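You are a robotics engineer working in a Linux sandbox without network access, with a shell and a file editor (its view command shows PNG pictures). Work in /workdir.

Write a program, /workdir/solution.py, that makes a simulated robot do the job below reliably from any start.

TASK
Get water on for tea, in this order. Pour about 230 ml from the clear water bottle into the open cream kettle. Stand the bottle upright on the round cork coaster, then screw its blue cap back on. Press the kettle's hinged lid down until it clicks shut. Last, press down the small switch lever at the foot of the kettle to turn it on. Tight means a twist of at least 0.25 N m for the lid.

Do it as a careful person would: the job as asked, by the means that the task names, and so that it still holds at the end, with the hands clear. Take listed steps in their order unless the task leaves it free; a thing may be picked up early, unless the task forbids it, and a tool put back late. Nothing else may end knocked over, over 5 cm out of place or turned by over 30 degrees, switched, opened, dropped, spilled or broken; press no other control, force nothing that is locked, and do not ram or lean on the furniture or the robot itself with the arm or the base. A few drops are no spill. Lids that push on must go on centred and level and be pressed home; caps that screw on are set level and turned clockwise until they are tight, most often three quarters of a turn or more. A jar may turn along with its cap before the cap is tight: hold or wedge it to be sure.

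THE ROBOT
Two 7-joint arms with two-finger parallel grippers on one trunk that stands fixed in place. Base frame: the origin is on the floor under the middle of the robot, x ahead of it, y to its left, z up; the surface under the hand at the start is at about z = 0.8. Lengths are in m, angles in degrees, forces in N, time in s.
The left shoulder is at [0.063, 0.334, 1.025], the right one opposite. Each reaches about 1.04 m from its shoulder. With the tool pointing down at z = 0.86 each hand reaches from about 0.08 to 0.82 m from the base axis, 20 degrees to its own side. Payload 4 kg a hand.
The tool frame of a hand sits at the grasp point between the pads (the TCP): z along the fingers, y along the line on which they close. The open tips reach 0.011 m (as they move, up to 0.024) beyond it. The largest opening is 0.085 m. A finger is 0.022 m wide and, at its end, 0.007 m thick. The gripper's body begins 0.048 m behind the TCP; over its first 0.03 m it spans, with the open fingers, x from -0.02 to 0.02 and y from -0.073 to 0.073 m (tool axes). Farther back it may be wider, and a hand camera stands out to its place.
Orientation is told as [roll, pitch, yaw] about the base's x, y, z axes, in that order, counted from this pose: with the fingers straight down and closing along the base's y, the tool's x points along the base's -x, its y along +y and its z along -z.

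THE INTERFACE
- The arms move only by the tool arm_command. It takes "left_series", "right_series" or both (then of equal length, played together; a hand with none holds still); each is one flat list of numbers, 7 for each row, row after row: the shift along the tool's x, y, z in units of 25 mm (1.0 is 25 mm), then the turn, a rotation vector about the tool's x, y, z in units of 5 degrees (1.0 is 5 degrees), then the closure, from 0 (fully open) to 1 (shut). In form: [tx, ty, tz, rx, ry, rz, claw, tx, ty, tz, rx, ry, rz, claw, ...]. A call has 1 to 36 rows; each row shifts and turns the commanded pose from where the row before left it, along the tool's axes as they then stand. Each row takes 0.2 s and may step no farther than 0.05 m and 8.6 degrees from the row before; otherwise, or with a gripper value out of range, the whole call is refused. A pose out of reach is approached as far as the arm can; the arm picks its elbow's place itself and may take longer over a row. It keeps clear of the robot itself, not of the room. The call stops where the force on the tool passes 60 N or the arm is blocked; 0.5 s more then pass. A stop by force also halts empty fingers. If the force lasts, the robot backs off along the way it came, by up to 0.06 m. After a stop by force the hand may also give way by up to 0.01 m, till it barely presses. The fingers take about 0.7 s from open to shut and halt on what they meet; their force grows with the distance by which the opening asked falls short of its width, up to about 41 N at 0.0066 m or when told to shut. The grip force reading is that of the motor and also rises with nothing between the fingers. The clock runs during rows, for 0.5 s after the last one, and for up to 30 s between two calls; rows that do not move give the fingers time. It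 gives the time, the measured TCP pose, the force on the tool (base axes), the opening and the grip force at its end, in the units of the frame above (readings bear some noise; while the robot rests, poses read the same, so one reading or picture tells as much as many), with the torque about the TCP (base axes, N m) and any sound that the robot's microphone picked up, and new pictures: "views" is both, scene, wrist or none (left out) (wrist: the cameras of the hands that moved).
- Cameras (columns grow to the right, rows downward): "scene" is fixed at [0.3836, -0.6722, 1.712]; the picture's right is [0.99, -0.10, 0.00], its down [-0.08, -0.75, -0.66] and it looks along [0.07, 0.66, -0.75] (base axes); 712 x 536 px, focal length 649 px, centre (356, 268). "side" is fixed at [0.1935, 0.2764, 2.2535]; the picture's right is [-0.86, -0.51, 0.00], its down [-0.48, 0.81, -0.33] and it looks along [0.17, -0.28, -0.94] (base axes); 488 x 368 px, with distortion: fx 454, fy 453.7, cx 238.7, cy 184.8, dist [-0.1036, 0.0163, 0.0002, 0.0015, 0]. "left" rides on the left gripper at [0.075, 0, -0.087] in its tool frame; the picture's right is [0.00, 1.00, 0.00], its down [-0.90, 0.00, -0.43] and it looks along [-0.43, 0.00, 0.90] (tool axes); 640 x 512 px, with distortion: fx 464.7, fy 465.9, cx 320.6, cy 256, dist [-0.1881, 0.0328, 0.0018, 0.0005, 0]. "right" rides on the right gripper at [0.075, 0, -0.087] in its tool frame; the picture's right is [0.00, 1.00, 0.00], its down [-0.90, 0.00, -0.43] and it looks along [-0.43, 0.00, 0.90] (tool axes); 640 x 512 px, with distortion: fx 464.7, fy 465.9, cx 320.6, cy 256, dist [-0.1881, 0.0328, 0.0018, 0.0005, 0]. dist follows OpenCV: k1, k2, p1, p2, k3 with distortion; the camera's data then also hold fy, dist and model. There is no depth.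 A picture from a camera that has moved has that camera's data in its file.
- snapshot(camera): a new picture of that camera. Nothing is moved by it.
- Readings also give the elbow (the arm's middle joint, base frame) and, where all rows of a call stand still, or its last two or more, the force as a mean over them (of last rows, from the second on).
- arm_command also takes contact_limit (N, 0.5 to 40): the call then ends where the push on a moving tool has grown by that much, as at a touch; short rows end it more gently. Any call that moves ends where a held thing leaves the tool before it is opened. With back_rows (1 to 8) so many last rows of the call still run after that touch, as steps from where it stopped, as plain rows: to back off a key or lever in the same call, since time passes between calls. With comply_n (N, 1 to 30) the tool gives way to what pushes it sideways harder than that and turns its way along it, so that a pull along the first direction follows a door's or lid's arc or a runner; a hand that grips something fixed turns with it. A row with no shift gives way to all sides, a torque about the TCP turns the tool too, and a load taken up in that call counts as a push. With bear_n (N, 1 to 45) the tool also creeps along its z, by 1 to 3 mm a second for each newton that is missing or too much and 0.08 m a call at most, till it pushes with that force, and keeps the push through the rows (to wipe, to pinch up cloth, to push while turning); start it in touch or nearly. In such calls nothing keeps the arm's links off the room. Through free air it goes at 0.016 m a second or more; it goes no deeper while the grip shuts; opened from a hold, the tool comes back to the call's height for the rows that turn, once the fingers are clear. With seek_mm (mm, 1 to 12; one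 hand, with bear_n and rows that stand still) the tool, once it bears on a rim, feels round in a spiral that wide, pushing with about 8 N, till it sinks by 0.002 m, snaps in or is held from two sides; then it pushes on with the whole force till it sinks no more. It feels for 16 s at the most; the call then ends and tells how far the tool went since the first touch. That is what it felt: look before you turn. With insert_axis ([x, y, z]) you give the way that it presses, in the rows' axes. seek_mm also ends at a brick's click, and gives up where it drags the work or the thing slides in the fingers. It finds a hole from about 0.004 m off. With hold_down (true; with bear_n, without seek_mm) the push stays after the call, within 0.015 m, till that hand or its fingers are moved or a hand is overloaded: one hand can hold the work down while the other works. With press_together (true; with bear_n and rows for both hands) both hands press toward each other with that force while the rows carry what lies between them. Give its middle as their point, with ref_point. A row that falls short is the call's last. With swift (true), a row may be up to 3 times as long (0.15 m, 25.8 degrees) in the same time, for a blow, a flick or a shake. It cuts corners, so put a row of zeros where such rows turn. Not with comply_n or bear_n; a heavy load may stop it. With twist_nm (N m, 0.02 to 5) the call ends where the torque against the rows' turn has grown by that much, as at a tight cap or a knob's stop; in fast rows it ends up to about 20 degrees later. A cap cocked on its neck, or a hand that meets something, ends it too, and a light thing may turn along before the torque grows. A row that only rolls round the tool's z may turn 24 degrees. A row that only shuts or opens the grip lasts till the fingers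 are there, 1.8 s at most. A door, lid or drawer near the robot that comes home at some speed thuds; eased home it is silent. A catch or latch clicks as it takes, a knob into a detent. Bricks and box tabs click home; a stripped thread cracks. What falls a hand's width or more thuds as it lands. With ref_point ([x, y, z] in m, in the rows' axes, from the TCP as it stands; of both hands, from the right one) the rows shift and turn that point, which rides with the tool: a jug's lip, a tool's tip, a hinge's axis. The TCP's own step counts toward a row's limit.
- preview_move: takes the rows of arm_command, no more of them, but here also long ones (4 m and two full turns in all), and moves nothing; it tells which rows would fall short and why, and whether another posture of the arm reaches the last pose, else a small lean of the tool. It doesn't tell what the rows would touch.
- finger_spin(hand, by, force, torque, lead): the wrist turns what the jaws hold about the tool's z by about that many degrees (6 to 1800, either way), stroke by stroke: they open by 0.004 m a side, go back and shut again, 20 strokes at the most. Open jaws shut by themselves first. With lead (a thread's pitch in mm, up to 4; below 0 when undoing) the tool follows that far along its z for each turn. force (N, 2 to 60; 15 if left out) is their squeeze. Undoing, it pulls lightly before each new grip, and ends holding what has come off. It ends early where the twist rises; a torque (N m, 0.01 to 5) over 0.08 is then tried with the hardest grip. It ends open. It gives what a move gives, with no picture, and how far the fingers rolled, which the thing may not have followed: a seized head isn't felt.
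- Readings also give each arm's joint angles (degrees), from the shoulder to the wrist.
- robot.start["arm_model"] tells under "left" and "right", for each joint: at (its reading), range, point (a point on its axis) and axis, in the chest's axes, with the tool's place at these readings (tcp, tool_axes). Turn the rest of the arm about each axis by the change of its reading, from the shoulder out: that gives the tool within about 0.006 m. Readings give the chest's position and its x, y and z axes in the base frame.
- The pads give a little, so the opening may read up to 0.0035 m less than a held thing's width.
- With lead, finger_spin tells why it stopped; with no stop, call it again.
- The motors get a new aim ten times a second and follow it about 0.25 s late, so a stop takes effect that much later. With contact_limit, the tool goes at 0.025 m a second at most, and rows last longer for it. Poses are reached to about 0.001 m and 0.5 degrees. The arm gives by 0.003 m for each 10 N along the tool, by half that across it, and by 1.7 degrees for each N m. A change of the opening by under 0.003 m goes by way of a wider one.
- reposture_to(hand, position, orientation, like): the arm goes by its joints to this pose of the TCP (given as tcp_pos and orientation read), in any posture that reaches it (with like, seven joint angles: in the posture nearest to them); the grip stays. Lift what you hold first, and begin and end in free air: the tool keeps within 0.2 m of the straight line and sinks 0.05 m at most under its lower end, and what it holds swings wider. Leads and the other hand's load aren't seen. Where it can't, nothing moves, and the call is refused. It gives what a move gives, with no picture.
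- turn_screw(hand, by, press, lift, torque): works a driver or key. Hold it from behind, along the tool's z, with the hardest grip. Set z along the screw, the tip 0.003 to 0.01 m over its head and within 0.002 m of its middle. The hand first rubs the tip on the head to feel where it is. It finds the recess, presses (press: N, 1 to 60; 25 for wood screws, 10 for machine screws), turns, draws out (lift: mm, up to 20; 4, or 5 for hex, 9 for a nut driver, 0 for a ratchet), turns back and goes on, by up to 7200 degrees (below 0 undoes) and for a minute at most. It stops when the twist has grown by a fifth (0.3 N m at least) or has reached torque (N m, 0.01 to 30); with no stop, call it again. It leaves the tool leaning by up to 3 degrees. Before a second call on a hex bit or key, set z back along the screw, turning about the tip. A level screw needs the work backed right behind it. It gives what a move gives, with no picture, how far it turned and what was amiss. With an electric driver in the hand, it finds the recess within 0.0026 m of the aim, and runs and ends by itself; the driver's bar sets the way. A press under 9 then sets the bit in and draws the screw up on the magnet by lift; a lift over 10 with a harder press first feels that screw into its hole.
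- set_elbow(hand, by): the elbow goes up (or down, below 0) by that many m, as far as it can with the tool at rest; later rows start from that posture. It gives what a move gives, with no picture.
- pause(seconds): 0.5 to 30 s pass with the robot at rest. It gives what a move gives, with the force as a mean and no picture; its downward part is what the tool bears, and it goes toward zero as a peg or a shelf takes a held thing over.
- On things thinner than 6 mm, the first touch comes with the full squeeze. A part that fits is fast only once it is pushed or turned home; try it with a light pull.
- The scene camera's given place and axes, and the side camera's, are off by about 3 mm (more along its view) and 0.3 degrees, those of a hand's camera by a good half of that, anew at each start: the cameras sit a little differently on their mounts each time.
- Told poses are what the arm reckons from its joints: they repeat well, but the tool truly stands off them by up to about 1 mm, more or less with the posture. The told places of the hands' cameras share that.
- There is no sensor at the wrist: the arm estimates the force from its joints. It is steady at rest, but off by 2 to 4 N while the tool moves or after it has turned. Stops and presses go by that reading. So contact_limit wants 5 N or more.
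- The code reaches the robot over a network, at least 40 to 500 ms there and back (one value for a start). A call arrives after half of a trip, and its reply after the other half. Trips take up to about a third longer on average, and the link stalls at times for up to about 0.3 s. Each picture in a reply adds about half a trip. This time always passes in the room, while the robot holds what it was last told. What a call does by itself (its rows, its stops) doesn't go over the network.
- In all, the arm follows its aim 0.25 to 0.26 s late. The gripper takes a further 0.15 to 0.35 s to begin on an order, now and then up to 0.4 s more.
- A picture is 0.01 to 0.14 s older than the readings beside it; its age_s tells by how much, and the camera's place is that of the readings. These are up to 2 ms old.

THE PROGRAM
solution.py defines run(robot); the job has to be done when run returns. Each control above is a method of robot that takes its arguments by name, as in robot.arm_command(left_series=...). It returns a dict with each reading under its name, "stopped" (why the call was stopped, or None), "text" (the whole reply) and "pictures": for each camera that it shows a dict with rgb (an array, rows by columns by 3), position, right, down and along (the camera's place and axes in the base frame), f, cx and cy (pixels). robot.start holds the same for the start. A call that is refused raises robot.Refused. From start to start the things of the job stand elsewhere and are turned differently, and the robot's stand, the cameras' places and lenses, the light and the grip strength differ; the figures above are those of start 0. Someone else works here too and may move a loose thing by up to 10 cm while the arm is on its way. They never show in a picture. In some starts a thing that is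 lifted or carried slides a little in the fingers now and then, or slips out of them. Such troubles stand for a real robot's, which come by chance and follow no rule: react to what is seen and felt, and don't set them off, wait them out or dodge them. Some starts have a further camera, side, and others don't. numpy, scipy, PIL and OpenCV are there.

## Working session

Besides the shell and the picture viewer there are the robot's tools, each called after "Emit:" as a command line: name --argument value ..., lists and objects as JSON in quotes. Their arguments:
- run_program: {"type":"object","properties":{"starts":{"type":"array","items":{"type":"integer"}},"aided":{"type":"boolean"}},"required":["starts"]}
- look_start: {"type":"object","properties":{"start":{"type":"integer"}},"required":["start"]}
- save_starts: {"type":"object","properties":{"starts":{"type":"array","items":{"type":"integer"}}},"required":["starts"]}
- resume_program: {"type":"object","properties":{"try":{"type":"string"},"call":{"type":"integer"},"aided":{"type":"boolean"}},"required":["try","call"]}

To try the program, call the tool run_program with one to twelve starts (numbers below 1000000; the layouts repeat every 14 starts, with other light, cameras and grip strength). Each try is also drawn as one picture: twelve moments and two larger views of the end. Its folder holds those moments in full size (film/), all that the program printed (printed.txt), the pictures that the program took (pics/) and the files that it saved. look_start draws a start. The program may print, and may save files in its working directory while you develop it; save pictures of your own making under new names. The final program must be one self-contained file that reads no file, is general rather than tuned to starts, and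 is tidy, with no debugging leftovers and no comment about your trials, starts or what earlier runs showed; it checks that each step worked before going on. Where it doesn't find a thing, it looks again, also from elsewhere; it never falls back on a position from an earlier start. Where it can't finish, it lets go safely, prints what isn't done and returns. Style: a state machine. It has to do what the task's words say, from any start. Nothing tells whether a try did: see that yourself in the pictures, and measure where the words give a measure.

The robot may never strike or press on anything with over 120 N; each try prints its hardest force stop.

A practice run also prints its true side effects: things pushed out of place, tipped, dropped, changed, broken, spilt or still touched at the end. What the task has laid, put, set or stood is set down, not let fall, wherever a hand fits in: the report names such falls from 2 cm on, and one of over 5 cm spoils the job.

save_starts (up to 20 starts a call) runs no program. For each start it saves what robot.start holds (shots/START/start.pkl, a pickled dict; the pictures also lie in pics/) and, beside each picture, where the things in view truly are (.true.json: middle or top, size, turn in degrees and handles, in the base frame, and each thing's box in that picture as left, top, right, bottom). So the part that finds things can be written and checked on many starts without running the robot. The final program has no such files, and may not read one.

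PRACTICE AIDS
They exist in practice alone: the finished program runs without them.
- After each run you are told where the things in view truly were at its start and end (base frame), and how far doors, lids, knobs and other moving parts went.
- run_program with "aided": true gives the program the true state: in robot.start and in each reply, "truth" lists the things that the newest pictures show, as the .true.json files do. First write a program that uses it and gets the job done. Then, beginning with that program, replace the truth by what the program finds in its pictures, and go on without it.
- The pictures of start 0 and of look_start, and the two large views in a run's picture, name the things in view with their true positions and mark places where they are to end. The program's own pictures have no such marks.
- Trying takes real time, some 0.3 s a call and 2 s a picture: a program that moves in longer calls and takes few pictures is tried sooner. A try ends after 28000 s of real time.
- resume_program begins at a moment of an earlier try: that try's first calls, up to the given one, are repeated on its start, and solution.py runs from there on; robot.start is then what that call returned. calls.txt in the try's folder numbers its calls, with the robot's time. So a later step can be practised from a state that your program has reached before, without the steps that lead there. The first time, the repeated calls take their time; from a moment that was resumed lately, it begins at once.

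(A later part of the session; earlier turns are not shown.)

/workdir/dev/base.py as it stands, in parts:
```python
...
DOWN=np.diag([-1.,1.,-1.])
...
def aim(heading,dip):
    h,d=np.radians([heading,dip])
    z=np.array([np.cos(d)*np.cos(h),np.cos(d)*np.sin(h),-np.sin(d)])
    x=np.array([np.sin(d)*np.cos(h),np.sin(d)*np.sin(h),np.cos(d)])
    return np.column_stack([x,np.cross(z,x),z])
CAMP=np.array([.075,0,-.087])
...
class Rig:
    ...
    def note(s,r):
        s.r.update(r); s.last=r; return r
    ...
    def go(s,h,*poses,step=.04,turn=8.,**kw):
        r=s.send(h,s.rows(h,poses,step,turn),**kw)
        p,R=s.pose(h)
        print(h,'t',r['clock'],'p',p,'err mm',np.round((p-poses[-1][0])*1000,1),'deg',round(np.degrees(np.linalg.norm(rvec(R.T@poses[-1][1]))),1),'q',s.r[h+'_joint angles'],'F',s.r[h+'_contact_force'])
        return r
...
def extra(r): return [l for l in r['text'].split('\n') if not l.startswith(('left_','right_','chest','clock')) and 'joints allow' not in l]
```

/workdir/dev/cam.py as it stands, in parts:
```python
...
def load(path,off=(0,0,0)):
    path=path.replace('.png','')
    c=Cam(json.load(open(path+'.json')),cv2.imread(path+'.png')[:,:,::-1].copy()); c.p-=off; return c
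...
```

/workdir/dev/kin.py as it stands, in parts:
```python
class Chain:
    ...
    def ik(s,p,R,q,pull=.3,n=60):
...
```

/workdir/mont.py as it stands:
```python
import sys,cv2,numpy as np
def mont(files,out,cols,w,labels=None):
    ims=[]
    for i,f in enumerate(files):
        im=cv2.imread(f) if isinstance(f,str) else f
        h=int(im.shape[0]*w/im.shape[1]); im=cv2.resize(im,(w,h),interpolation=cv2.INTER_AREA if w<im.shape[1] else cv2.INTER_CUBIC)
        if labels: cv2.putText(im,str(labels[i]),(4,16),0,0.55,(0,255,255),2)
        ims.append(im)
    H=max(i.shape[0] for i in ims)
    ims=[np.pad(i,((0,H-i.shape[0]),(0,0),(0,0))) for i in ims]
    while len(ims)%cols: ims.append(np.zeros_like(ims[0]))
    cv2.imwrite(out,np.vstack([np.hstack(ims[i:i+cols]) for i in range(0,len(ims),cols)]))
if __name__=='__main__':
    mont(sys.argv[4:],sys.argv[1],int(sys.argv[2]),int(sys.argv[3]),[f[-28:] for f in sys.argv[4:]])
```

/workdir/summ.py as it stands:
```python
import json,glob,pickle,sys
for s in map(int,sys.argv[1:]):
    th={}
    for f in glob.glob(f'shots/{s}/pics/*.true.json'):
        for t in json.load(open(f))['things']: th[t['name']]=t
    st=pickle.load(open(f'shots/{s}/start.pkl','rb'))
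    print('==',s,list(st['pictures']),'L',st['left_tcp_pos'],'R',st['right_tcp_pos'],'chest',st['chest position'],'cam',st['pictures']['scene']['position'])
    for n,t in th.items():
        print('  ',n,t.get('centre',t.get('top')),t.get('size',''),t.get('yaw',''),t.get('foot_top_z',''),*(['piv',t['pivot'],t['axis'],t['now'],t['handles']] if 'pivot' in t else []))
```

```bash
cd /workdir; for f in e2 e7 e4 e5 e6; do echo "## $f"; cat dev/$f.py; done; echo; cat dev/t2.py; cat dev/t3.py; cat dev/kin.py
```

```text
## e2
def run(robot):
    g=Rig(robot)
    b=np.array(T(robot.start,'water bottle')['centre']); k=np.array([.55,-.25,1.012])
    g.go('left',([.35,.30,1.22],aim(270,90)),([.40,.45,1.25],aim(300,80)))
    p,_=g.pose('right')
    g.go('right',(p,aim(90,90)),(p,aim(25,90)))
    G=aim(10,30); t=np.array([b[0],b[1],.935])
    g.go('right',(t-.13*G[:,2]+[0,0,.08],aim(20,45)))
    g.snap('right')
    g.go('right',(t-.12*aim(10,0)[:,2]+[0,0,.03],G)); g.snap('right')
    g.go('right',(t-.06*aim(10,0)[:,2],G),step=.02); g.snap('right')
    g.go('right',(t,G),step=.01); g.snap('right')
    g.grip('right',1); g.snap('right')
    print(robot.pause(seconds=1)['right_contact_force'])
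    g.go('right',(t+[-.01,0,.05],G),(t+[-.02,0,.17],G),step=.02); g.snap('right')
    r=robot.pause(seconds=1); print(r['right_contact_force'],r['right_wrist_torque'])
    print(brief(T(robot.snapshot(camera='scene'),'water bottle')))
    g.go('right',([.56,-.03,1.13],aim(-10,30)),step=.02); g.snap('right')
    g.go('left',look([.56,-.03,1.10],-80,25,.27)); g.snap('left')
    print(brief(T(robot.snapshot(camera='scene'),'water bottle')))
## e7
def run(robot):
    g=Rig(robot); g.claw['right']=1
    g.r.update(robot.pause(seconds=.5))
    k=np.array([.55,-.25,1.012]); psi=-25; spin=-15
    ax=aim(psi,0)[:,2]; fw=aim(psi-90,0)[:,2]
    def P(t):
        Tt=rot(np.radians(t)*ax); z=np.interp(t,[0,45,70,88],[1.21,1.17,1.125,1.105]); back=np.interp(t,[0,45,65],[.17,.06,.018])
        m=np.array([*(k-fw*back)[:2],z])
        return m-Tt@[0,0,.078],Tt@aim(psi+spin,30)
    def go(h,*a,**kw):
        r=g.send(h,g.rows(h,a,kw.get('step',.04),kw.get('turn',8)));return r
    home=(np.array([.58,-.06,1.13]),aim(10,30))
    def measure(tag):
        go('right',home,step=.02,turn=4); robot.pause(seconds=2); g.snap('right')
        F=[]
        for i in range(24):
            u=1 if i%2 else -1
            r=g.send('right',[[u*.5,0,0,0,0,0,1],[-u*.5,0,0,0,0,0,1]]+[[0,0,0,0,0,0,1]]*5)
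            F.append(r['right_contact_force']+r['right_wrist_torque'])
        F=np.array(F); print(tag,'F',F.mean(0).round(2),'sd',F[::2].std(0).round(2),F[1::2].std(0).round(2),g.r['right_joint angles'])
        for dip,z in ((25,1.09),(5,1.065)):
            go('left',look([.58,-.06,z],-80,dip,.24)); g.snap('left')
        print(brief(T(robot.snapshot(camera='scene'),'water bottle')))
        go('left',([.45,.3,1.25],aim(-80,30)))
    go('left',([.45,.3,1.25],aim(-80,30)))
    measure('full')
    for t in (84,86,87.5,89,91):
        go('right',P(0),P(20),P(45),step=.02,turn=4); go('right',P(55),P(65),step=.02,turn=3)
        go('right',P(70),P(80),P(t),step=.02,turn=.6)
        r=g.note(robot.pause(seconds=8)); g.snap('right'); r=robot.pause(seconds=8); g.snap('right')
        p,R=g.pose('right'); print(t,'tilt',np.degrees(np.arccos((R@aim(0,30).T)[2,2])).round(2),T(robot.snapshot(camera='scene'),'water bottle')['foot_top_z'])
        go('right',P(65),P(45),P(20),P(0),step=.02,turn=4)
        measure(t)
## e4
def run(robot):
    g=Rig(robot); g.claw['right']=1
    g.r.update(robot.pause(seconds=.5))
    c=np.array([.53,.17,.8]); co=np.array([.428,.259,.806])
    g.go('left',([.45,.3,1.25],aim(-80,60)))
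    g.go('right',([.6,-.07,1.13],aim(30,30)),step=.02,turn=4)
    g.go('left',([.45,.25,1.25],aim(-80,60)),([.45,.2,1.2],aim(-110,90)),([.48,.17,1.15],aim(-172,90)))
    g.grip('left',.42)
    g.go('left',(c+[0,0,.12],aim(-172,90))); g.snap('left')
    g.go('left',(c+[0,0,.05],aim(-172,90)),step=.02); g.snap('left')
    g.go('left',(c+[0,0,.026],aim(-172,90)),step=.005,contact_limit=10); g.snap('left')
    g.grip('left',1); g.snap('left')
    g.go('left',(c+[-.02,0,.15],aim(-172,90)),step=.02); g.snap('left')
    g.go('left',([.42,.25,1.2],aim(-150,90)),([.42,.5,1.2],aim(-90,90)),([.42,.5,1.2],aim(0,90)),([.42,.5,1.2],aim(50,90))); g.snap('left')
    g.go('right',([.44,.2,1.13],aim(50,30)),(co+[0,0,.2],aim(50,30)),step=.02,turn=4)
    g.go('right',(co+[0,0,.145],aim(50,30)),step=.01)
    r=g.go('right',(co+[0,0,.125],aim(50,30)),step=.002,contact_limit=6)
    print(brief(T(robot.snapshot(camera='scene'),'water bottle')))
    g.grip('right',0); g.snap('right')
    g.go('right',(co+[0,0,.128]-.005*aim(50,0)[:,2],aim(50,18)),step=.01,turn=3); g.snap('right')
    g.grip('right',1); g.snap('right')
    print(brief(T(robot.snapshot(camera='scene'),'water bottle')))
    g.go('left',([.43,.3,1.15],aim(50,90)),(co+[0,0,.29],aim(50,90))); g.snap('left')
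    g.go('left',(co+[0,0,.245],aim(50,90)),step=.01); g.snap('left'); g.snap('right')
    r=robot.snapshot(camera='scene'); print(brief(T(r,'water bottle')),brief(T(r,'lid',lambda t:t['size'][0]<.04)))
## e5
def run(robot):
    g=Rig(robot); g.claw['right']=1; g.claw['left']=1
    g.r.update(robot.pause(seconds=.5))
    def st():
        r=robot.snapshot(camera='scene'); print(brief(T(r,'water bottle')),brief(T(r,'lid',lambda t:t['size'][0]<.04)))
    co=np.array([.429,.260,.806])
    g.go('left',(co+[0,0,.245],aim(95,90)))
    g.go('left',(co+[0,0,.222],aim(95,90)),step=.002,contact_limit=5); st()
    r=g.send('left',[[0,0,0,0,0,0,1]]*4,bear_n=6); print(r['left_tcp_pos'],r['left_contact_force']); st(); g.snap('left')
    for i in range(3):
        r=g.note(robot.finger_spin(hand='left',by=360,force=20,torque=.35,lead=2.7)); print(extra(r),r['clock'],r['left_tcp_pos'],r['left_orientation'],r['left_gripper_width'],r['left_wrist_torque'],[k for k in r if not k.startswith(('left','right','chest'))]); st(); g.snap('left'); g.snap('right')
        if r['stopped']: break
## e6
def run(robot):
    g=Rig(robot); g.claw['right']=1; g.claw['left']=.45
    g.r.update(robot.pause(seconds=.5))
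    def st():
        r=robot.snapshot(camera='scene'); print(T(r,'water bottle')['yaw'],T(r,'lid',lambda t:t['size'][0]<.04)['yaw'],T(r,'lid',lambda t:t['size'][0]<.04)['centre'])
    p,R=g.pose('left'); g.go('left',(p,aim(70,90)))
    g.grip('left',1); st(); print(g.r['left_wrist_torque'],g.r['right_wrist_torque'])
    for i in range(6):
        r=g.send('left',[[0,0,0,0,0,.2,1]]*2+[[0,0,0,0,0,0,1]]*3,twist_nm=.8); print(r['left_orientation'],r['left_wrist_torque'],r['right_wrist_torque']); st()
        if r['stopped']: break
    g.grip('left',.4); print(g.r['left_wrist_torque']); st()
    p,R=g.pose('left'); g.go('left',(p+[0,0,.1],R),([.42,.5,1.2],aim(0,90)))
    g.grip('right',0); p,R=g.pose('right')
    g.go('right',(p-.07*aim(50,0)[:,2]+[0,0,.02],R),(p-.1*aim(50,0)[:,2]+[0,0,.2],aim(50,45)))
    g.claw['right']=1
    hinge=np.array([.55,-.314,1.015])
    def L(a,dip,off=0.012):
        a=np.radians(a); R=aim(90,dip)
        return hinge+.107*np.array([0,np.cos(a),np.sin(a)])+off*np.array([0,-np.sin(a),np.cos(a)])-.024*R[:,2],R
    g.go('right',([.45,-.2,1.22],aim(60,70)),([.55,-.37,1.2],aim(90,60)),L(82,55,.04)); g.snap('right')
    for a in (82,60,40,20,8):
        g.go('right',L(a,90-35*a/82),step=.01,turn=3); print(T(robot.snapshot(camera='scene'),'kettle lid')['now'])
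    g.snap('right')
    for o in (.016,.012,.008,.004,0):
        r=g.go('right',L(0,90,o),step=.002,contact_limit=25); print(T(robot.snapshot(camera='scene'),'kettle lid')['now'])
        if r['stopped']: break
    g.go('right',L(0,90,.12)); g.snap('right'); print(T(robot.snapshot(camera='scene'),'kettle lid')['now'])
    R=aim(55,62); s=np.array([.449,-.307,.842])
    def S(h): return s+[0,0,h]-R@[-.011,0,.024],R
    g.go('right',([.41,-.35,1.13],R)); g.snap('right')
    g.go('right',S(.05)); g.snap('right')
    for h in (.004,0,-.003,-.006,-.009,-.012,-.015):
        r=g.go('right',S(h),step=.002,contact_limit=15); print(T(robot.snapshot(camera='scene'),'kettle switch')['now'])
        if r['stopped']: break
    g.go('right',S(.05)); g.snap('right'); print(T(robot.snapshot(camera='scene'),'kettle switch')['now'])
    g.go('right',([.41,-.35,1.13],R)); g.snap('right'); print(extra(robot.pause(seconds=10)))

from cam import *
import glob,sys
from scipy.optimize import minimize
from scipy.ndimage import map_coordinates
np.set_printoptions(suppress=True,precision=4,linewidth=200)
def samp(im,uv): return map_coordinates(im,[uv[:,1],uv[:,0]],order=1,mode='nearest')
def circ(c,r,a): return c+r*np.c_[np.cos(a),np.sin(a),0*a]
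def ring(cam,g):
    f=cv2.GaussianBlur(cam.rgb.astype('f4'),(0,0),1)+8; blue=np.clip(np.log(f[...,2]/f[...,0]),0,.7)
    v=cam.p-g; a=np.arctan2(v[1],v[0])+np.radians(np.linspace(-85,85,60))
    def cost(x,w): 
        c=g+x*.001
        return -(samp(blue,cam.proj(circ(c,.0156-w,a)))-samp(blue,cam.proj(circ(c,.0156+w,a)))).mean()
    x=np.zeros(3)
    for w in (.0015,.0007,.0003): x=minimize(cost,x,args=(w,),method='Nelder-Mead',options=dict(initial_simplex=x+np.vstack([np.zeros(3),np.eye(3)*w*1500]),xatol=.01,fatol=1e-4)).x
    return g+x*.001,-cost(x,.0003)
for fn in sorted(glob.glob('../runs/009_start0/pics/*_right.png'))[::3]:
    cam=load(fn); c,s=ring(cam,np.array([.581,-.06,.9935+.199]))
    f=cv2.GaussianBlur(cam.rgb.astype('f4'),(0,0),1)+5; cy=np.log(f[...,1]/f[...,0])
    v=cam.p-c; a0=np.arctan2(v[1],v[0]); a=a0+np.radians(np.r_[np.linspace(55,150,70),-np.linspace(55,150,70)])
    best=[]
    u=v*[1,1,0]/np.hypot(*v[:2]); w=np.cross([0,0,1],u)
    for h in np.arange(.04,.15,.0005):
        r=np.interp(h,[.133,.14,.15],[.031,.0298,.027]); m=[]
        for du in np.arange(-3,3.1,.5)*.001:
          for dw in np.arange(-1.5,1.6,.5)*.001:
            cc=c+[0,0,h-.199]+du*u+dw*w
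            d=samp(cy,cam.proj(circ(cc,r-.0008,a)))-samp(cy,cam.proj(circ(cc,r+.0008,a)))
            m.append((np.clip(d,-.08,.08).mean(),h,du,dw))
        best.append(max(m))
    b=np.array(best); i=b[:,0].argmax(); far=abs(b[:,1]-b[i,1])>.008
    print(fn[-13:],c,round(s,2),'level',b[i],'second',b[far][b[far,0].argmax()][:2])
import numpy as np
def vol(tilt,R=.031,lip=.011,head=0,z0=.0015):
    z=np.arange(z0,.213,.0002); r=np.interp(z,[0,.008,.133,.14,.192,.213],[R-.006,R,R,R-.0012,lip+.0005,lip])
    t=np.radians(tilt); x=np.clip((lip-(head+(.213-z)*np.cos(t))/np.sin(t))/r,-1,1)
    return (r*r*(np.arccos(x)-x*np.sqrt(1-x*x))).sum()*.0002*1e6, z, np.cumsum(np.pi*r*r)*.0002*1e6
for head in (0,.001,.002):
    print(head,[(t,round(vol(t,head=head)[0]),round(float(np.interp(vol(t,head=head)[0],vol(t)[2],vol(t)[1])),4)) for t in (74,76,78,84.04,85.88,87.35,88.88,90.79)])
print(np.interp([.14,.213],vol(80)[1],vol(80)[2]))
class Chain:
    def __init__(s,start,h):
        m=start['arm_model'][h]; o=np.array(start['chest position'])
        s.at=np.radians(m['at']); s.lim=np.radians(m['range']); s.pt=np.array(m['point'])+o
        s.ax=np.array(m['axis']); s.ax/=np.linalg.norm(s.ax,axis=1)[:,None]
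        s.tcp=np.array(m['tcp'])+o; s.R0=Rot.from_matrix(np.array(m['tool_axes']).T).as_matrix()
    def fk(s,q):
        R=np.eye(3); t=np.zeros(3); P=[];A=[]
        for pt,ax,T in zip(s.pt,s.ax,rot(s.ax*(q-s.at)[:,None])):
            P.append(R@pt+t); A.append(R@ax); t=t+R@(pt-T@pt); R=R@T
        return R@s.tcp+t,R@s.R0,np.array(P),np.array(A)
    def ik(s,p,R,q,pull=.3,n=60):
        q=q.copy()
        for i in range(n):
            c,C,P,A=s.fk(q)
            e=np.r_[p-c,.3*rvec(R@C.T)]
            J=np.vstack([np.cross(A,c-P).T,.3*A.T])
            Ji=J.T@np.linalg.inv(J@J.T+1e-4*np.eye(6))
            g=np.zeros(7); g[2]=-pull*q[2]
            dq=Ji@e+(np.eye(7)-Ji@J)@g*(i<n-8)
            q=np.clip(q+dq*min(1,.25/max(1e-9,abs(dq).max())),*s.lim.T)
        c,C,P,A=s.fk(q)
        return q,np.linalg.norm(p-c)+.3*np.linalg.norm(rvec(R@C.T)),P
```

View /workdir/start0/pics/000_scene.png

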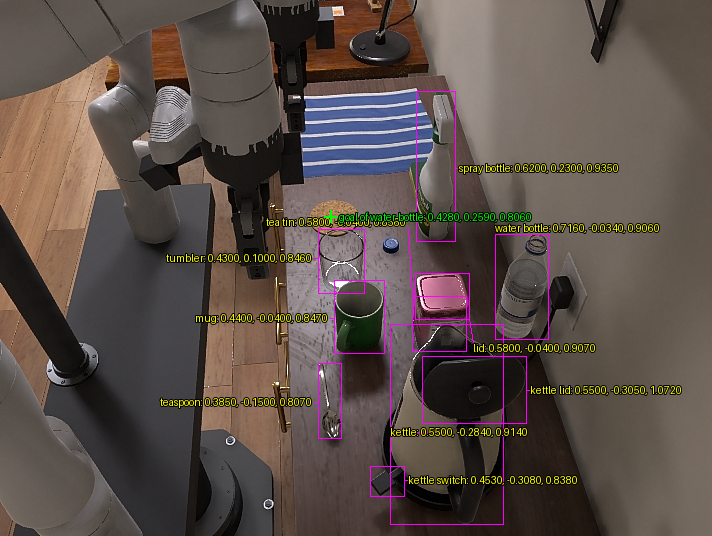

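```bash
cd /workdir; python3 - <<'E'
from mont import mont
mont([f'shots/{s}/pics/000_scene.png' for s in range(12)],'v/a.png',4,480,[str(s) for s in range(12)])
E
ls shots/0/pics; python3 summ.py 0 1 2 3 | cut -c1-220
```

```text
000_left.json
000_left.png
000_left.true.json
000_right.json
000_right.png
000_right.true.json
000_scene.json
000_scene.png
000_scene.true.json
000_side.json
000_side.png
000_side.true.json
== 0 ['scene', 'right', 'left', 'side'] L [0.373, 0.0492, 1.2211] R [0.3252, -0.1889, 1.2214] chest [0.0, -0.0001, 1.0247] cam [ 0.3836 -0.6722  1.712 ]
   water bottle [0.716, -0.034, 0.906] [0.064, 0.064, 0.213] 76.0 [0.8, 1.013]
   kettle [0.55, -0.284, 0.914] [0.219, 0.156, 0.196] -90.0 [0.816, 1.012]
   coaster [0.428, 0.259, 0.806] [0.08, 0.08] 88.0 
   kettle lid [0.55, -0.305, 1.072]    piv [0.55, -0.314, 1.015] [1.0, 0.0, 0.0] 82.0 [[0.55, -0.327, 1.092]]
   kettle switch [0.453, -0.308, 0.838]    piv [0.487, -0.288, 0.838] [0.5, -0.87, 0.0] 0.0 [[0.449, -0.31, 0.842]]
   lid [0.58, -0.04, 0.907] [0.082, 0.082, 0.018] -90.0 [0.898, 0.916]
   mug [0.44, -0.04, 0.847] [0.116, 0.078, 0.095] -120.0 [0.8, 0.895]
   tumbler [0.43, 0.1, 0.846] [0.08, 0.078, 0.092] -90.0 [0.8, 0.892]
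   teaspoon [0.385, -0.15, 0.807] [0.14, 0.029, 0.014] -85.0 [0.8, 0.814]
   tea tin [0.58, -0.04, 0.856] [0.074, 0.074, 0.113] -90.0 [0.8, 0.913]
   spray bottle [0.62, 0.23, 0.935] [0.111, 0.058, 0.27] -90.0 [0.8, 1.07]
== 1 ['scene', 'right', 'left', 'side'] L [0.3314, 0.551, 1.2207] R [0.3363, -0.1679, 1.2208] chest [0.0, 0.0001, 1.0248] cam [0.3124 0.8568 2.1187]
   water bottle [0.773, 0.127, 0.906] [0.064, 0.064, 0.213] -108.0 [0.8, 1.013]
   kettle [0.65, -0.234, 0.914] [0.219, 0.156, 0.196] -90.0 [0.816, 1.012]
   coaster [0.476, 0.31, 0.806] [0.08, 0.08] -93.0 
   kettle lid [0.65, -0.255, 1.072]    piv [0.65, -0.264, 1.015] [1.0, 0.0, 0.0] 82.0 [[0.65, -0.277, 1.092]]
   kettle switch [0.553, -0.258, 0.838]    piv [0.587, -0.238, 0.838] [0.5, -0.87, 0.0] 0.0 [[0.549, -0.26, 0.842]]
   teaspoon [0.485, -0.1, 0.807] [0.14, 0.029, 0.014] -85.0 [0.8, 0.814]
== 2 ['scene', 'right', 'left', 'side'] L [0.363, 0.0991, 1.2209] R [0.3345, -0.1734, 1.2212] chest [-0.0, 0.0001, 1.0248] cam [0.2107 1.164  2.2011]
   water bottle [0.669, 0.131, 0.906] [0.064, 0.064, 0.213] 5.0 [0.8, 1.013]
   kettle [0.55, -0.234, 0.914] [0.219, 0.156, 0.196] -90.0 [0.816, 1.012]
   coaster [0.408, 0.293, 0.806] [0.08, 0.08] -109.0 
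   kettle lid [0.55, -0.255, 1.072]    piv [0.55, -0.264, 1.015] [1.0, 0.0, 0.0] 82.0 [[0.55, -0.277, 1.092]]
   kettle switch [0.453, -0.258, 0.838]    piv [0.487, -0.238, 0.838] [0.5, -0.87, 0.0] 0.0 [[0.449, -0.26, 0.842]]
   lid [0.58, 0.01, 0.907] [0.082, 0.082, 0.018] -90.0 [0.898, 0.916]
   spray bottle trigger [0.62, 0.317, 1.025]    piv [0.62, 0.312, 1.048] [-1.0, 0.0, 0.0] -0.0 [[0.62, 0.323, 1.02]]
   mug [0.44, 0.01, 0.847] [0.116, 0.078, 0.095] -120.0 [0.8, 0.895]
   tumbler [0.43, 0.15, 0.846] [0.08, 0.078, 0.092] -90.0 [0.8, 0.892]
   teaspoon [0.385, -0.1, 0.807] [0.14, 0.029, 0.014] -85.0 [0.8, 0.814]
   tea tin [0.58, 0.01, 0.856] [0.074, 0.074, 0.113] -90.0 [0.8, 0.913]
== 3 ['scene', 'right', 'left', 'side'] L [0.3693, 0.0706, 1.2209] R [0.3235, -0.192, 1.2209] chest [0.0002, 0.0002, 1.0249] cam [ 0.5905 -0.6798  1.6835]
   water bottle [0.701, 0.12, 0.906] [0.064, 0.064, 0.213] 88.0 [0.8, 1.013]
   kettle [0.65, -0.284, 0.914] [0.219, 0.156, 0.196] -90.0 [0.816, 1.012]
   coaster [0.525, 0.263, 0.806] [0.08, 0.08] -25.0 
   kettle lid [0.65, -0.305, 1.072]    piv [0.65, -0.314, 1.015] [1.0, 0.0, 0.0] 82.0 [[0.65, -0.327, 1.092]]
   kettle switch [0.553, -0.308, 0.838]    piv [0.587, -0.288, 0.838] [0.5, -0.87, 0.0] 0.0 [[0.549, -0.31, 0.842]]
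   tumbler [0.53, 0.1, 0.846] [0.08, 0.078, 0.092] -90.0 [0.8, 0.892]
   mug [0.54, -0.04, 0.847] [0.116, 0.078, 0.095] -120.0 [0.8, 0.895]
   teaspoon [0.485, -0.15, 0.807] [0.14, 0.029, 0.014] -85.0 [0.8, 0.814]
   spray bottle trigger [0.72, 0.267, 1.025]    piv [0.72, 0.262, 1.048] [-1.0, 0.0, 0.0] -0.0 [[0.72, 0.273, 1.02]]
```

View /workdir/v/a.png

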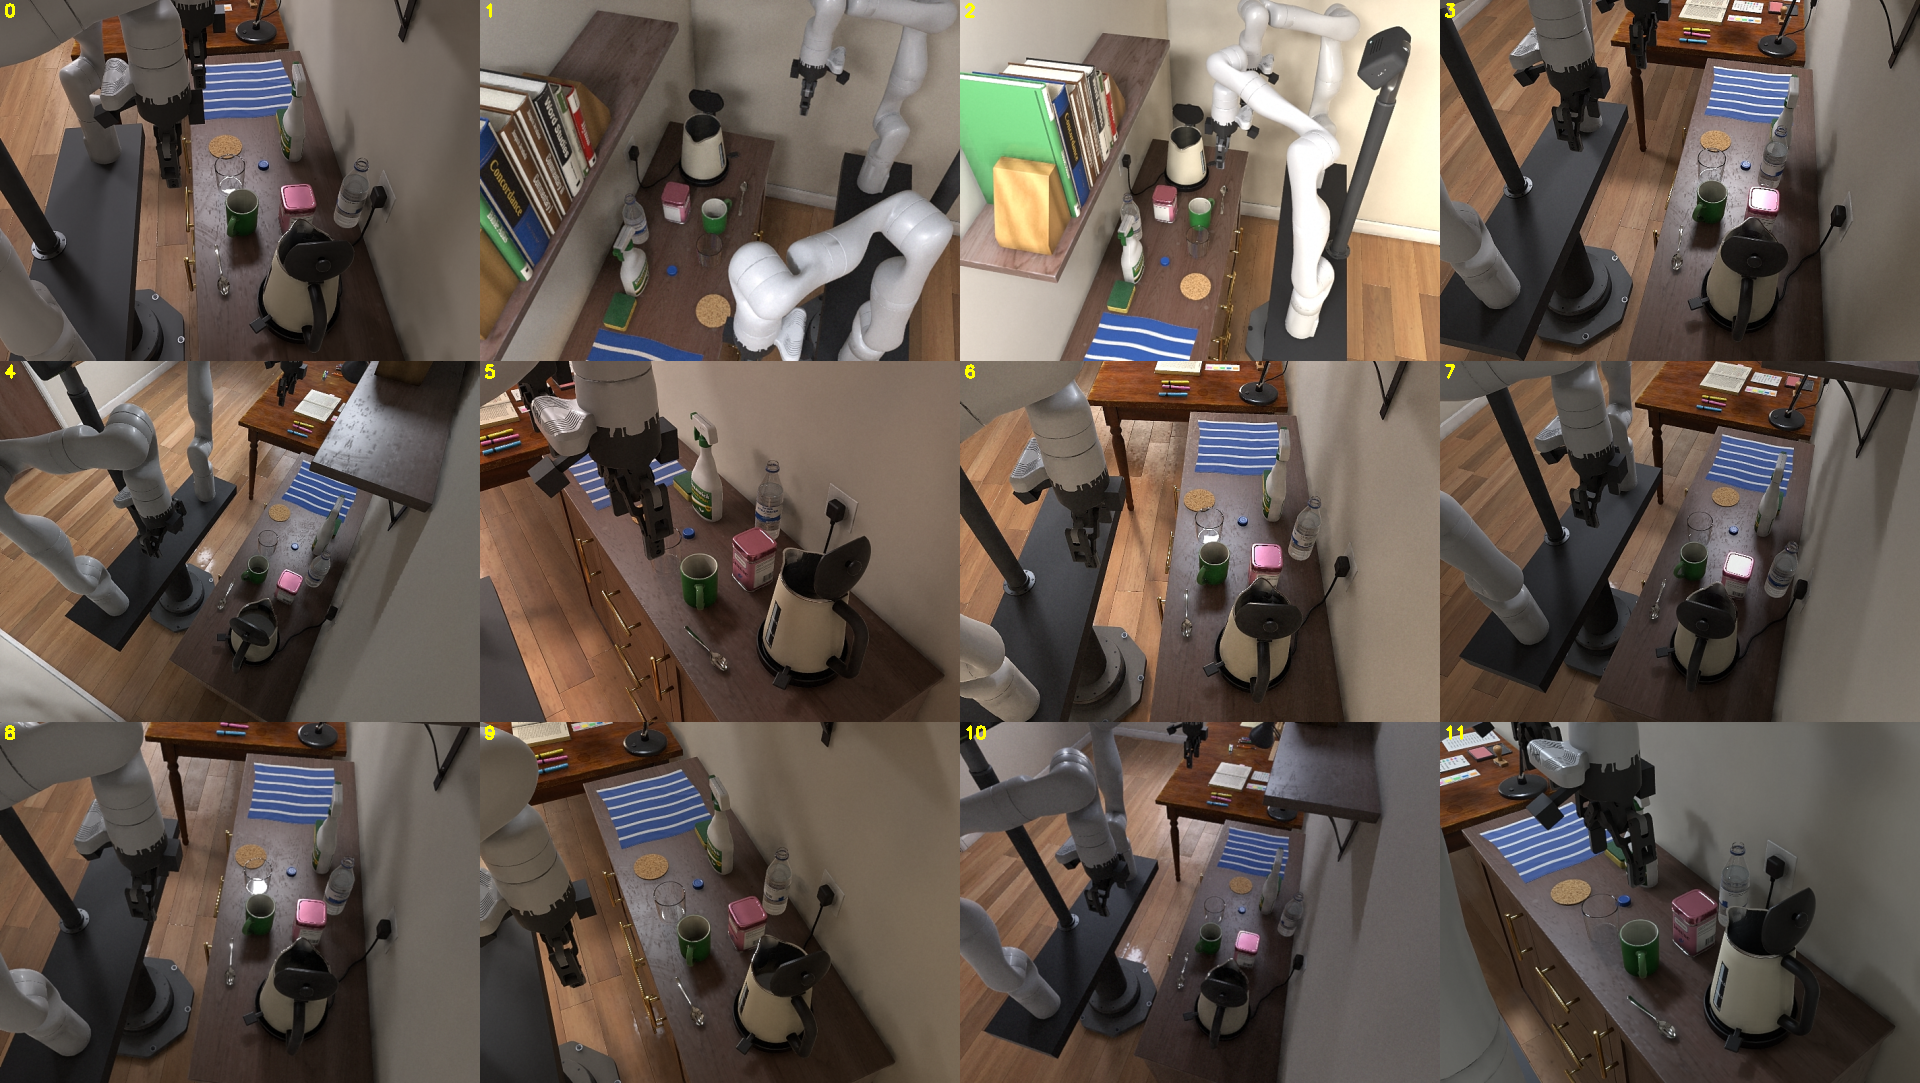

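```bash
cd /workdir; head -12 runs/003_start0/printed.txt | cut -c1-250; head -12 runs/006_start0/printed.txt | cut -c1-250; python3 - <<'E'
import pickle
for s in range(14):
    st=pickle.load(open(f'shots/{s}/start.pkl','rb'))
    print(s,st['left_tcp_pos'],st['left_joint angles'],st['right_tcp_pos'],st['right_joint angles'],st['left_orientation'],st['right_orientation'])
print(st['arm_model']['left']['range'],st['arm_model']['right']['range'])
E
```

```text
left t 4.9 p [0.3999 0.4494 1.2496] err mm [-0.1 -0.6 -0.4] deg 0.2 q [-3.0, 8.6, 32.9, 61.4, -15.9, 111.7, 89.8] elb [0.1262, 0.34, 1.4399] F [2.4, -5.3, -8.7]
right t 10.2 p [ 0.3251 -0.1893  1.2214] err mm [-0.1 -0.4  0.1] deg 0.3 q [31.5, -0.7, 3.7, 74.9, 0.0, 105.4, -2.7] elb [0.0592, -0.3371, 1.4459] F [-0.4, 1.6, 0.0]
right t 12.9 p [ 0.6042 -0.0535  1.0788] err mm [-0.9  0.  -1.2] deg 0.7 q [38.1, 15.1, 9.5, 99.7, 12.5, 22.0, -19.9] elb [0.151, -0.2661, 1.4309] F [1.3, 3.2, -0.2]
right t 15.3 p [ 0.5991 -0.0544  0.9649] err mm [ 1.3  0.4 -0.1] deg 0.4 q [78.7, 39.4, 56.7, 123.3, 3.2, -22.9, -39.8] elb [0.1209, -0.0661, 1.3461] F [1.5, 3.8, 1.3]
right t 17.4 p [ 0.6568 -0.0451  0.9345] err mm [-0.1 -0.7 -0.5] deg 0.2 q [68.1, 45.3, 49.2, 114.3, 5.0, -22.8, -41.8] elb [0.1799, -0.052, 1.3171] F [1.3, 4.5, 1.0]
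right t 20.2 p [ 0.7155 -0.0329  0.9355] err mm [-0.5  1.1  0.5] deg 0.4 q [59.8, 47.5, 43.7, 103.3, 8.2, -17.9, -42.3] elb [0.224, -0.0633, 1.3061] F [0.7, 3.4, 2.5]
grip 0.0601 40.1
[2.1, 3.2, 5.0]
right t 27.8 p [ 0.6961 -0.0335  1.103 ] err mm [ 0.1  0.5 -2. ] deg 0.5 q [63.4, 28.3, 44.0, 95.2, 12.5, 6.5, -35.4] elb [0.1569, -0.1508, 1.3928] F [1.4, 4.7, -4.2]
[2.3, 3.6, -3.6] [-0.44, 0.5, -0.74]
{'centre': [0.697, -0.033, 1.074], 'size': [0.064, 0.064, 0.213], 'yaw': 76.0, 'tilt': 1, 'foot_top_z': [0.967, 1.181]}
right t 32.9 p [ 0.5599 -0.0296  1.1312] err mm [-0.1  0.4  1.2] deg 0.2 q [104.9, 36.6, 80.5, 98.8, 14.0, 30.2, -61.3] elb [0.0049, -0.08, 1.3591] F [2.5, 3.7, -2.8]
left t 115.5 p [0.4501 0.3004 1.2506] err mm [0.1 0.4 0.6] deg 0.4 q [1.0, 10.7, 26.7, 65.4, -36.1, 109.6, 94.4] elb [0.141, 0.3351, 1.4381] F [2.7, -4.5, -5.8]
right t 120.7 p [ 0.6002 -0.0699  1.1303] err mm [0.2 0.1 0.3] deg 0.4 q [-9.5, 11.1, -36.8, 110.4, 31.1, 1.2, -23.5] elb [0.135, -0.3489, 1.4379] F [2.5, 3.0, -2.7]
left t 125.5 p [0.4786 0.1715 1.1495] err mm [-1.4  1.5 -0.5] deg 0.2 q [25.0, 18.8, 6.9, 64.7, -2.1, 96.8, 153.2] elb [0.1859, 0.2772, 1.4229] F [0.4, 0.4, -0.9]
grip 0.0491 0.2
left t 129.4 p [0.5305 0.1692 0.9196] err mm [ 0.5 -0.8 -0.4] deg 0.2 q [22.2, 31.8, 5.7, 87.3, -3.7, 61.0, 156.5] elb [0.268, 0.251, 1.3822] F [1.1, -1.5, -0.8]
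left t 131.4 p [0.5294 0.1699 0.85  ] err mm [-0.6 -0.1 -0. ] deg 0.3 q [22.4, 37.1, 6.0, 92.7, -5.1, 50.4, 157.7] elb [0.2969, 0.2379, 1.3599] F [1.6, 0.2, 0.1]
left t 133.7 p [0.5303 0.1701 0.8263] err mm [0.3 0.1 0.3] deg 0.2 q [22.4, 39.3, 5.8, 93.8, -4.7, 47.2, 157.2] elb [0.309, 0.2329, 1.3502] F [0.5, -0.3, -1.5]
grip 0.0313 41.2
left t 138.5 p [0.5099 0.1697 0.9507] err mm [-0.1 -0.3  0.7] deg 0.2 q [23.8, 27.5, 6.3, 88.5, -3.0, 64.2, 155.2] elb [0.2409, 0.2558, 1.3979] F [-0.8, 0.9, -1.0]
left t 146.5 p [0.4196 0.5008 1.1988] err mm [-0.4  0.8 -1.2] deg 0.0 q [13.9, 16.9, 60.0, 65.3, -15.1, 105.5, -9.2] elb [0.186, 0.308, 1.4262] F [1.2, -3.5, -9.8]
right t 152.4 p [0.4275 0.2591 1.008 ] err mm [-0.5  0.1  2. ] deg 0.5 q [87.3, 33.4, 35.7, 107.0, 14.7, -15.8, -33.8] elb [0.0781, -0.0961, 1.3741] F [4.0, 3.9, -0.9]
right t 154.4 p [0.4279 0.2594 0.9501] err mm [-0.1  0.4 -0.9] deg 0.1 q [87.8, 40.8, 37.2, 109.5, 12.5, -24.1, -35.4] elb [0.077, -0.0531, 1.341] F [2.9, 1.9, -2.2]
0 [0.373, 0.0492, 1.2211] [38.9, 17.2, -4.7, 53.6, 1.5, 109.2, 137.1] [0.3252, -0.1889, 1.2214] [34.7, -0.5, 6.8, 74.8, 0.1, 105.7, 152.2] [0.0, 0.0, 0.0] [0.0, 0.0, 0.0]
1 [0.3314, 0.551, 1.2207] [-8.9, 6.7, 37.0, 68.2, -4.3, 106.4, -135.6] [0.3363, -0.1679, 1.2208] [30.0, 2.4, -0.1, 71.9, -0.1, 105.7, 149.9] [-0.1, 0.0, 0.0] [0.0, 0.1, 0.0]
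2 [0.363, 0.0991, 1.2209] [34.5, 11.2, -3.6, 61.7, 0.7, 107.1, 142.2] [0.3345, -0.1734, 1.2212] [28.0, 1.8, -1.5, 72.4, 0.1, 105.7, 150.4] [0.0, 0.0, 0.0] [0.0, -0.1, 0.0]
3 [0.3693, 0.0706, 1.2209] [34.2, 14.8, -8.6, 57.1, 2.3, 108.2, 138.2] [0.3235, -0.192, 1.2209] [38.2, -1.0, 10.5, 75.3, 0.2, 105.7, 152.4] [0.0, 0.0, 0.0] [0.0, 0.0, 0.0]
4 [0.332, 0.5504, 1.221] [-11.0, 6.6, 33.9, 68.2, -3.6, 106.3, -136.3] [0.3275, -0.185, 1.2208] [28.8, 0.2, 0.6, 74.1, 0.0, 105.7, 151.8] [0.1, 0.1, 0.0] [0.0, 0.0, 0.0]
5 [0.3358, 0.1686, 1.2211] [31.4, 2.3, 1.5, 72.0, -0.1, 105.8, 150.1] [0.3522, -0.1324, 1.2426] [29.2, 8.2, -5.9, 61.3, 0.9, 110.6, 145.2] [0.0, 0.0, -0.1] [0.0, 0.0, 0.0]
6 [0.3334, 0.5483, 1.2209] [-5.7, 6.8, 40.2, 68.3, -4.6, 106.4, -135.6] [0.315, -0.2051, 1.2212] [106.9, -12.2, 63.1, 78.2, 11.3, 107.0, 139.1] [0.0, 0.0, 0.0] [0.0, 0.0, 0.0]
7 [0.3569, 0.5151, 1.2211] [-5.2, 6.5, 32.5, 68.1, -3.6, 106.3, -143.5] [0.3129, -0.209, 1.2207] [80.7, -6.6, 47.7, 78.5, 5.0, 106.0, 148.1] [0.0, 0.0, 0.0] [0.0, 0.1, 0.0]
8 [0.3345, 0.5466, 1.2211] [-10.5, 6.5, 33.7, 68.2, -3.7, 106.3, -137.1] [0.3284, -0.1846, 1.2211] [28.9, 0.4, 0.7, 73.9, 0.0, 105.7, 151.7] [0.0, 0.0, 0.0] [0.0, 0.0, -0.1]
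9 [0.3511, 0.5248, 1.221] [2.2, 7.1, 44.2, 68.4, -5.1, 106.5, -139.7] [0.3089, -0.2144, 1.2201] [91.1, -9.8, 53.3, 79.4, 8.1, 106.4, 144.1] [0.0, 0.0, 0.0] [0.0, 0.1, 0.0]
10 [0.3241, 0.5591, 1.2211] [-16.7, 6.4, 29.4, 68.0, -3.3, 106.3, -135.0] [0.3412, -0.1582, 1.2207] [30.9, 3.7, -0.3, 70.5, 0.0, 105.8, 148.8] [0.0, 0.0, 0.0] [0.0, 0.0, 0.0]
11 [0.3627, 0.1013, 1.2208] [34.3, 10.9, -3.6, 62.0, 0.8, 107.1, 142.4] [0.3261, -0.1877, 1.2211] [30.8, -0.2, 2.9, 74.5, 0.0, 105.7, 152.0] [0.1, 0.0, 0.0] [0.0, 0.0, -0.1]
12 [0.3351, 0.1698, 1.2215] [20.2, 2.5, -10.4, 71.8, 0.4, 105.8, 149.5] [0.3544, -0.1257, 1.2209] [32.7, 7.8, -2.3, 65.8, 0.3, 106.4, 145.1] [0.0, 0.0, 0.0] [0.0, 0.0, 0.0]
13 [0.366, 0.0852, 1.2206] [37.9, 12.7, -0.7, 59.7, 0.0, 107.6, 141.5] [0.3221, -0.1944, 1.221] [39.3, -1.4, 11.7, 75.7, 0.3, 105.7, 152.5] [-0.1, 0.1, -0.1] [0.0, 0.0, 0.0]
[[-175.0, 175.0], [-126.0, 126.0], [-175.0, 175.0], [2.0, 145.0], [-175.0, 175.0], [-117.0, 117.0], [-175.0, 175.0]] [[-175.0, 175.0], [-126.0, 126.0], [-175.0, 175.0], [2.0, 145.0], [-175.0, 175.0], [-117.0, 117.0], [-175.0, 175.0]]
```

```bash
cd /workdir/dev; cat > t4.py <<'E'
exec(open('base.py').read()); exec(open('kin.py').read())
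np.set_printoptions(suppress=True,precision=2,linewidth=200)
st=pickle.load(open('../shots/0/start.pkl','rb'))
for h,ys in (('right',(-.36,-.26,-.16,-.06,.04)),('left',(.52,.42,.32,.22,.12))):
    ch=Chain(st,h); q=np.radians([0,10,0,70,0,60,0.])
    print(h,ch.ax.round(2).tolist())
    for i,y in enumerate(ys):
        R=aim(0,38); p=np.array([.36+.04*(i%2),y,1.34])-R@CAMP
        q,e,P=ch.ik(p,R,q); print(p,np.degrees(q).round(),round(e,4),P[3])
E
python3 t4.py
```

```text
right [[0.0, 0.0, 1.0], [-0.57, 0.82, 0.0], [0.01, 0.01, -1.0], [-0.47, 0.88, 0.0], [-0.85, -0.45, -0.27], [-0.47, 0.88, 0.0], [-0.0, -0.0, 1.0]]
[ 0.38 -0.36  1.23] [ -9. -33.   4. 116. -11.  47.  17.] 0.0 [-0.17 -0.3   1.38]
[ 0.42 -0.26  1.23] [ 11. -25.  -9. 112.  18.  44. -29.] 0.0 [-0.12 -0.37  1.4 ]
[ 0.38 -0.16  1.23] [ 62. -18.  -2. 109.  49.  69. -74.] 0.0 [ 0.01 -0.44  1.43]
[ 0.42 -0.06  1.23] [ 66.  -2.  -0.  97.  51.  68. -79.] 0.0 [ 0.06 -0.35  1.45]
[0.38 0.04 1.23] [ 78.   9.  -0.  85.  52.  78. -86.] 0.0 [ 0.08 -0.27  1.44]
left [[0.0, 0.0, -1.0], [0.63, 0.78, 0.0], [0.23, -0.19, 0.96], [0.69, 0.73, -0.02], [0.69, -0.64, 0.33], [0.68, 0.73, 0.0], [0.0, -0.0, -1.0]]
[0.38 0.52 1.23] [-67. -15.   1. 107. -50.  71.  78.] 0.0 [0.01 0.23 1.43]
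[0.42 0.42 1.23] [-41. -23.  -2. 112. -39.  53.  52.] 0.0 [-0.07  0.23  1.41]
[0.38 0.32 1.23] [-29. -35.  -9. 116. -26.  51.  27.] 0.0 [-0.15  0.22  1.37]
[0.42 0.22 1.23] [-14. -27. -27. 110.   1.  43. -17.] 0.0 [-0.13  0.29  1.4 ]
[0.38 0.12 1.23] [-38. -41. -45. 104. -22.  53.  -8.] 0.0 [-0.16  0.16  1.34]
```

```bash
cd /workdir/dev; cat > e8.py <<'E'
def run(robot):
    g=Rig(robot); data=[]
    def home(h):
        s=1 if h=='left' else -1
        R=aim(0,40); p=np.array([.42,.36*s,1.23])
        r=g.note(robot.reposture_to(hand=h,position=p.tolist(),orientation=Rot.from_matrix(R@DOWN).as_euler('xyz',degrees=True).tolist(),like=[0,-27,0,113,0,44,0]))
        print(h,r['clock'],extra(r),r[h+'_tcp_pos'],r[h+'_joint angles'])
    home('left'); home('right')
    for h,s,ys in (('right',-1,(-.36,-.26,-.16,-.06,.04)),('left',1,(.44,.34,.24,.14,.04))):
        for i,y in enumerate(ys):
            R=aim(-s*5*(i+1),38); p=np.array([.36+.04*(i%2),y,1.34])-R@CAMP
            g.go(h,(p,R)); r=robot.snapshot(camera=h); data.append((h,{k:v for k,v in r['pictures'][h].items() if k!='rgb'},r.get('truth')))
        g.go(h,([.42,.36*s,1.23],aim(0,40)))
    pickle.dump(data,open('survey.pkl','wb'))
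E
cat base.py e8.py > ../solution.py
```

```text
(no output)
```

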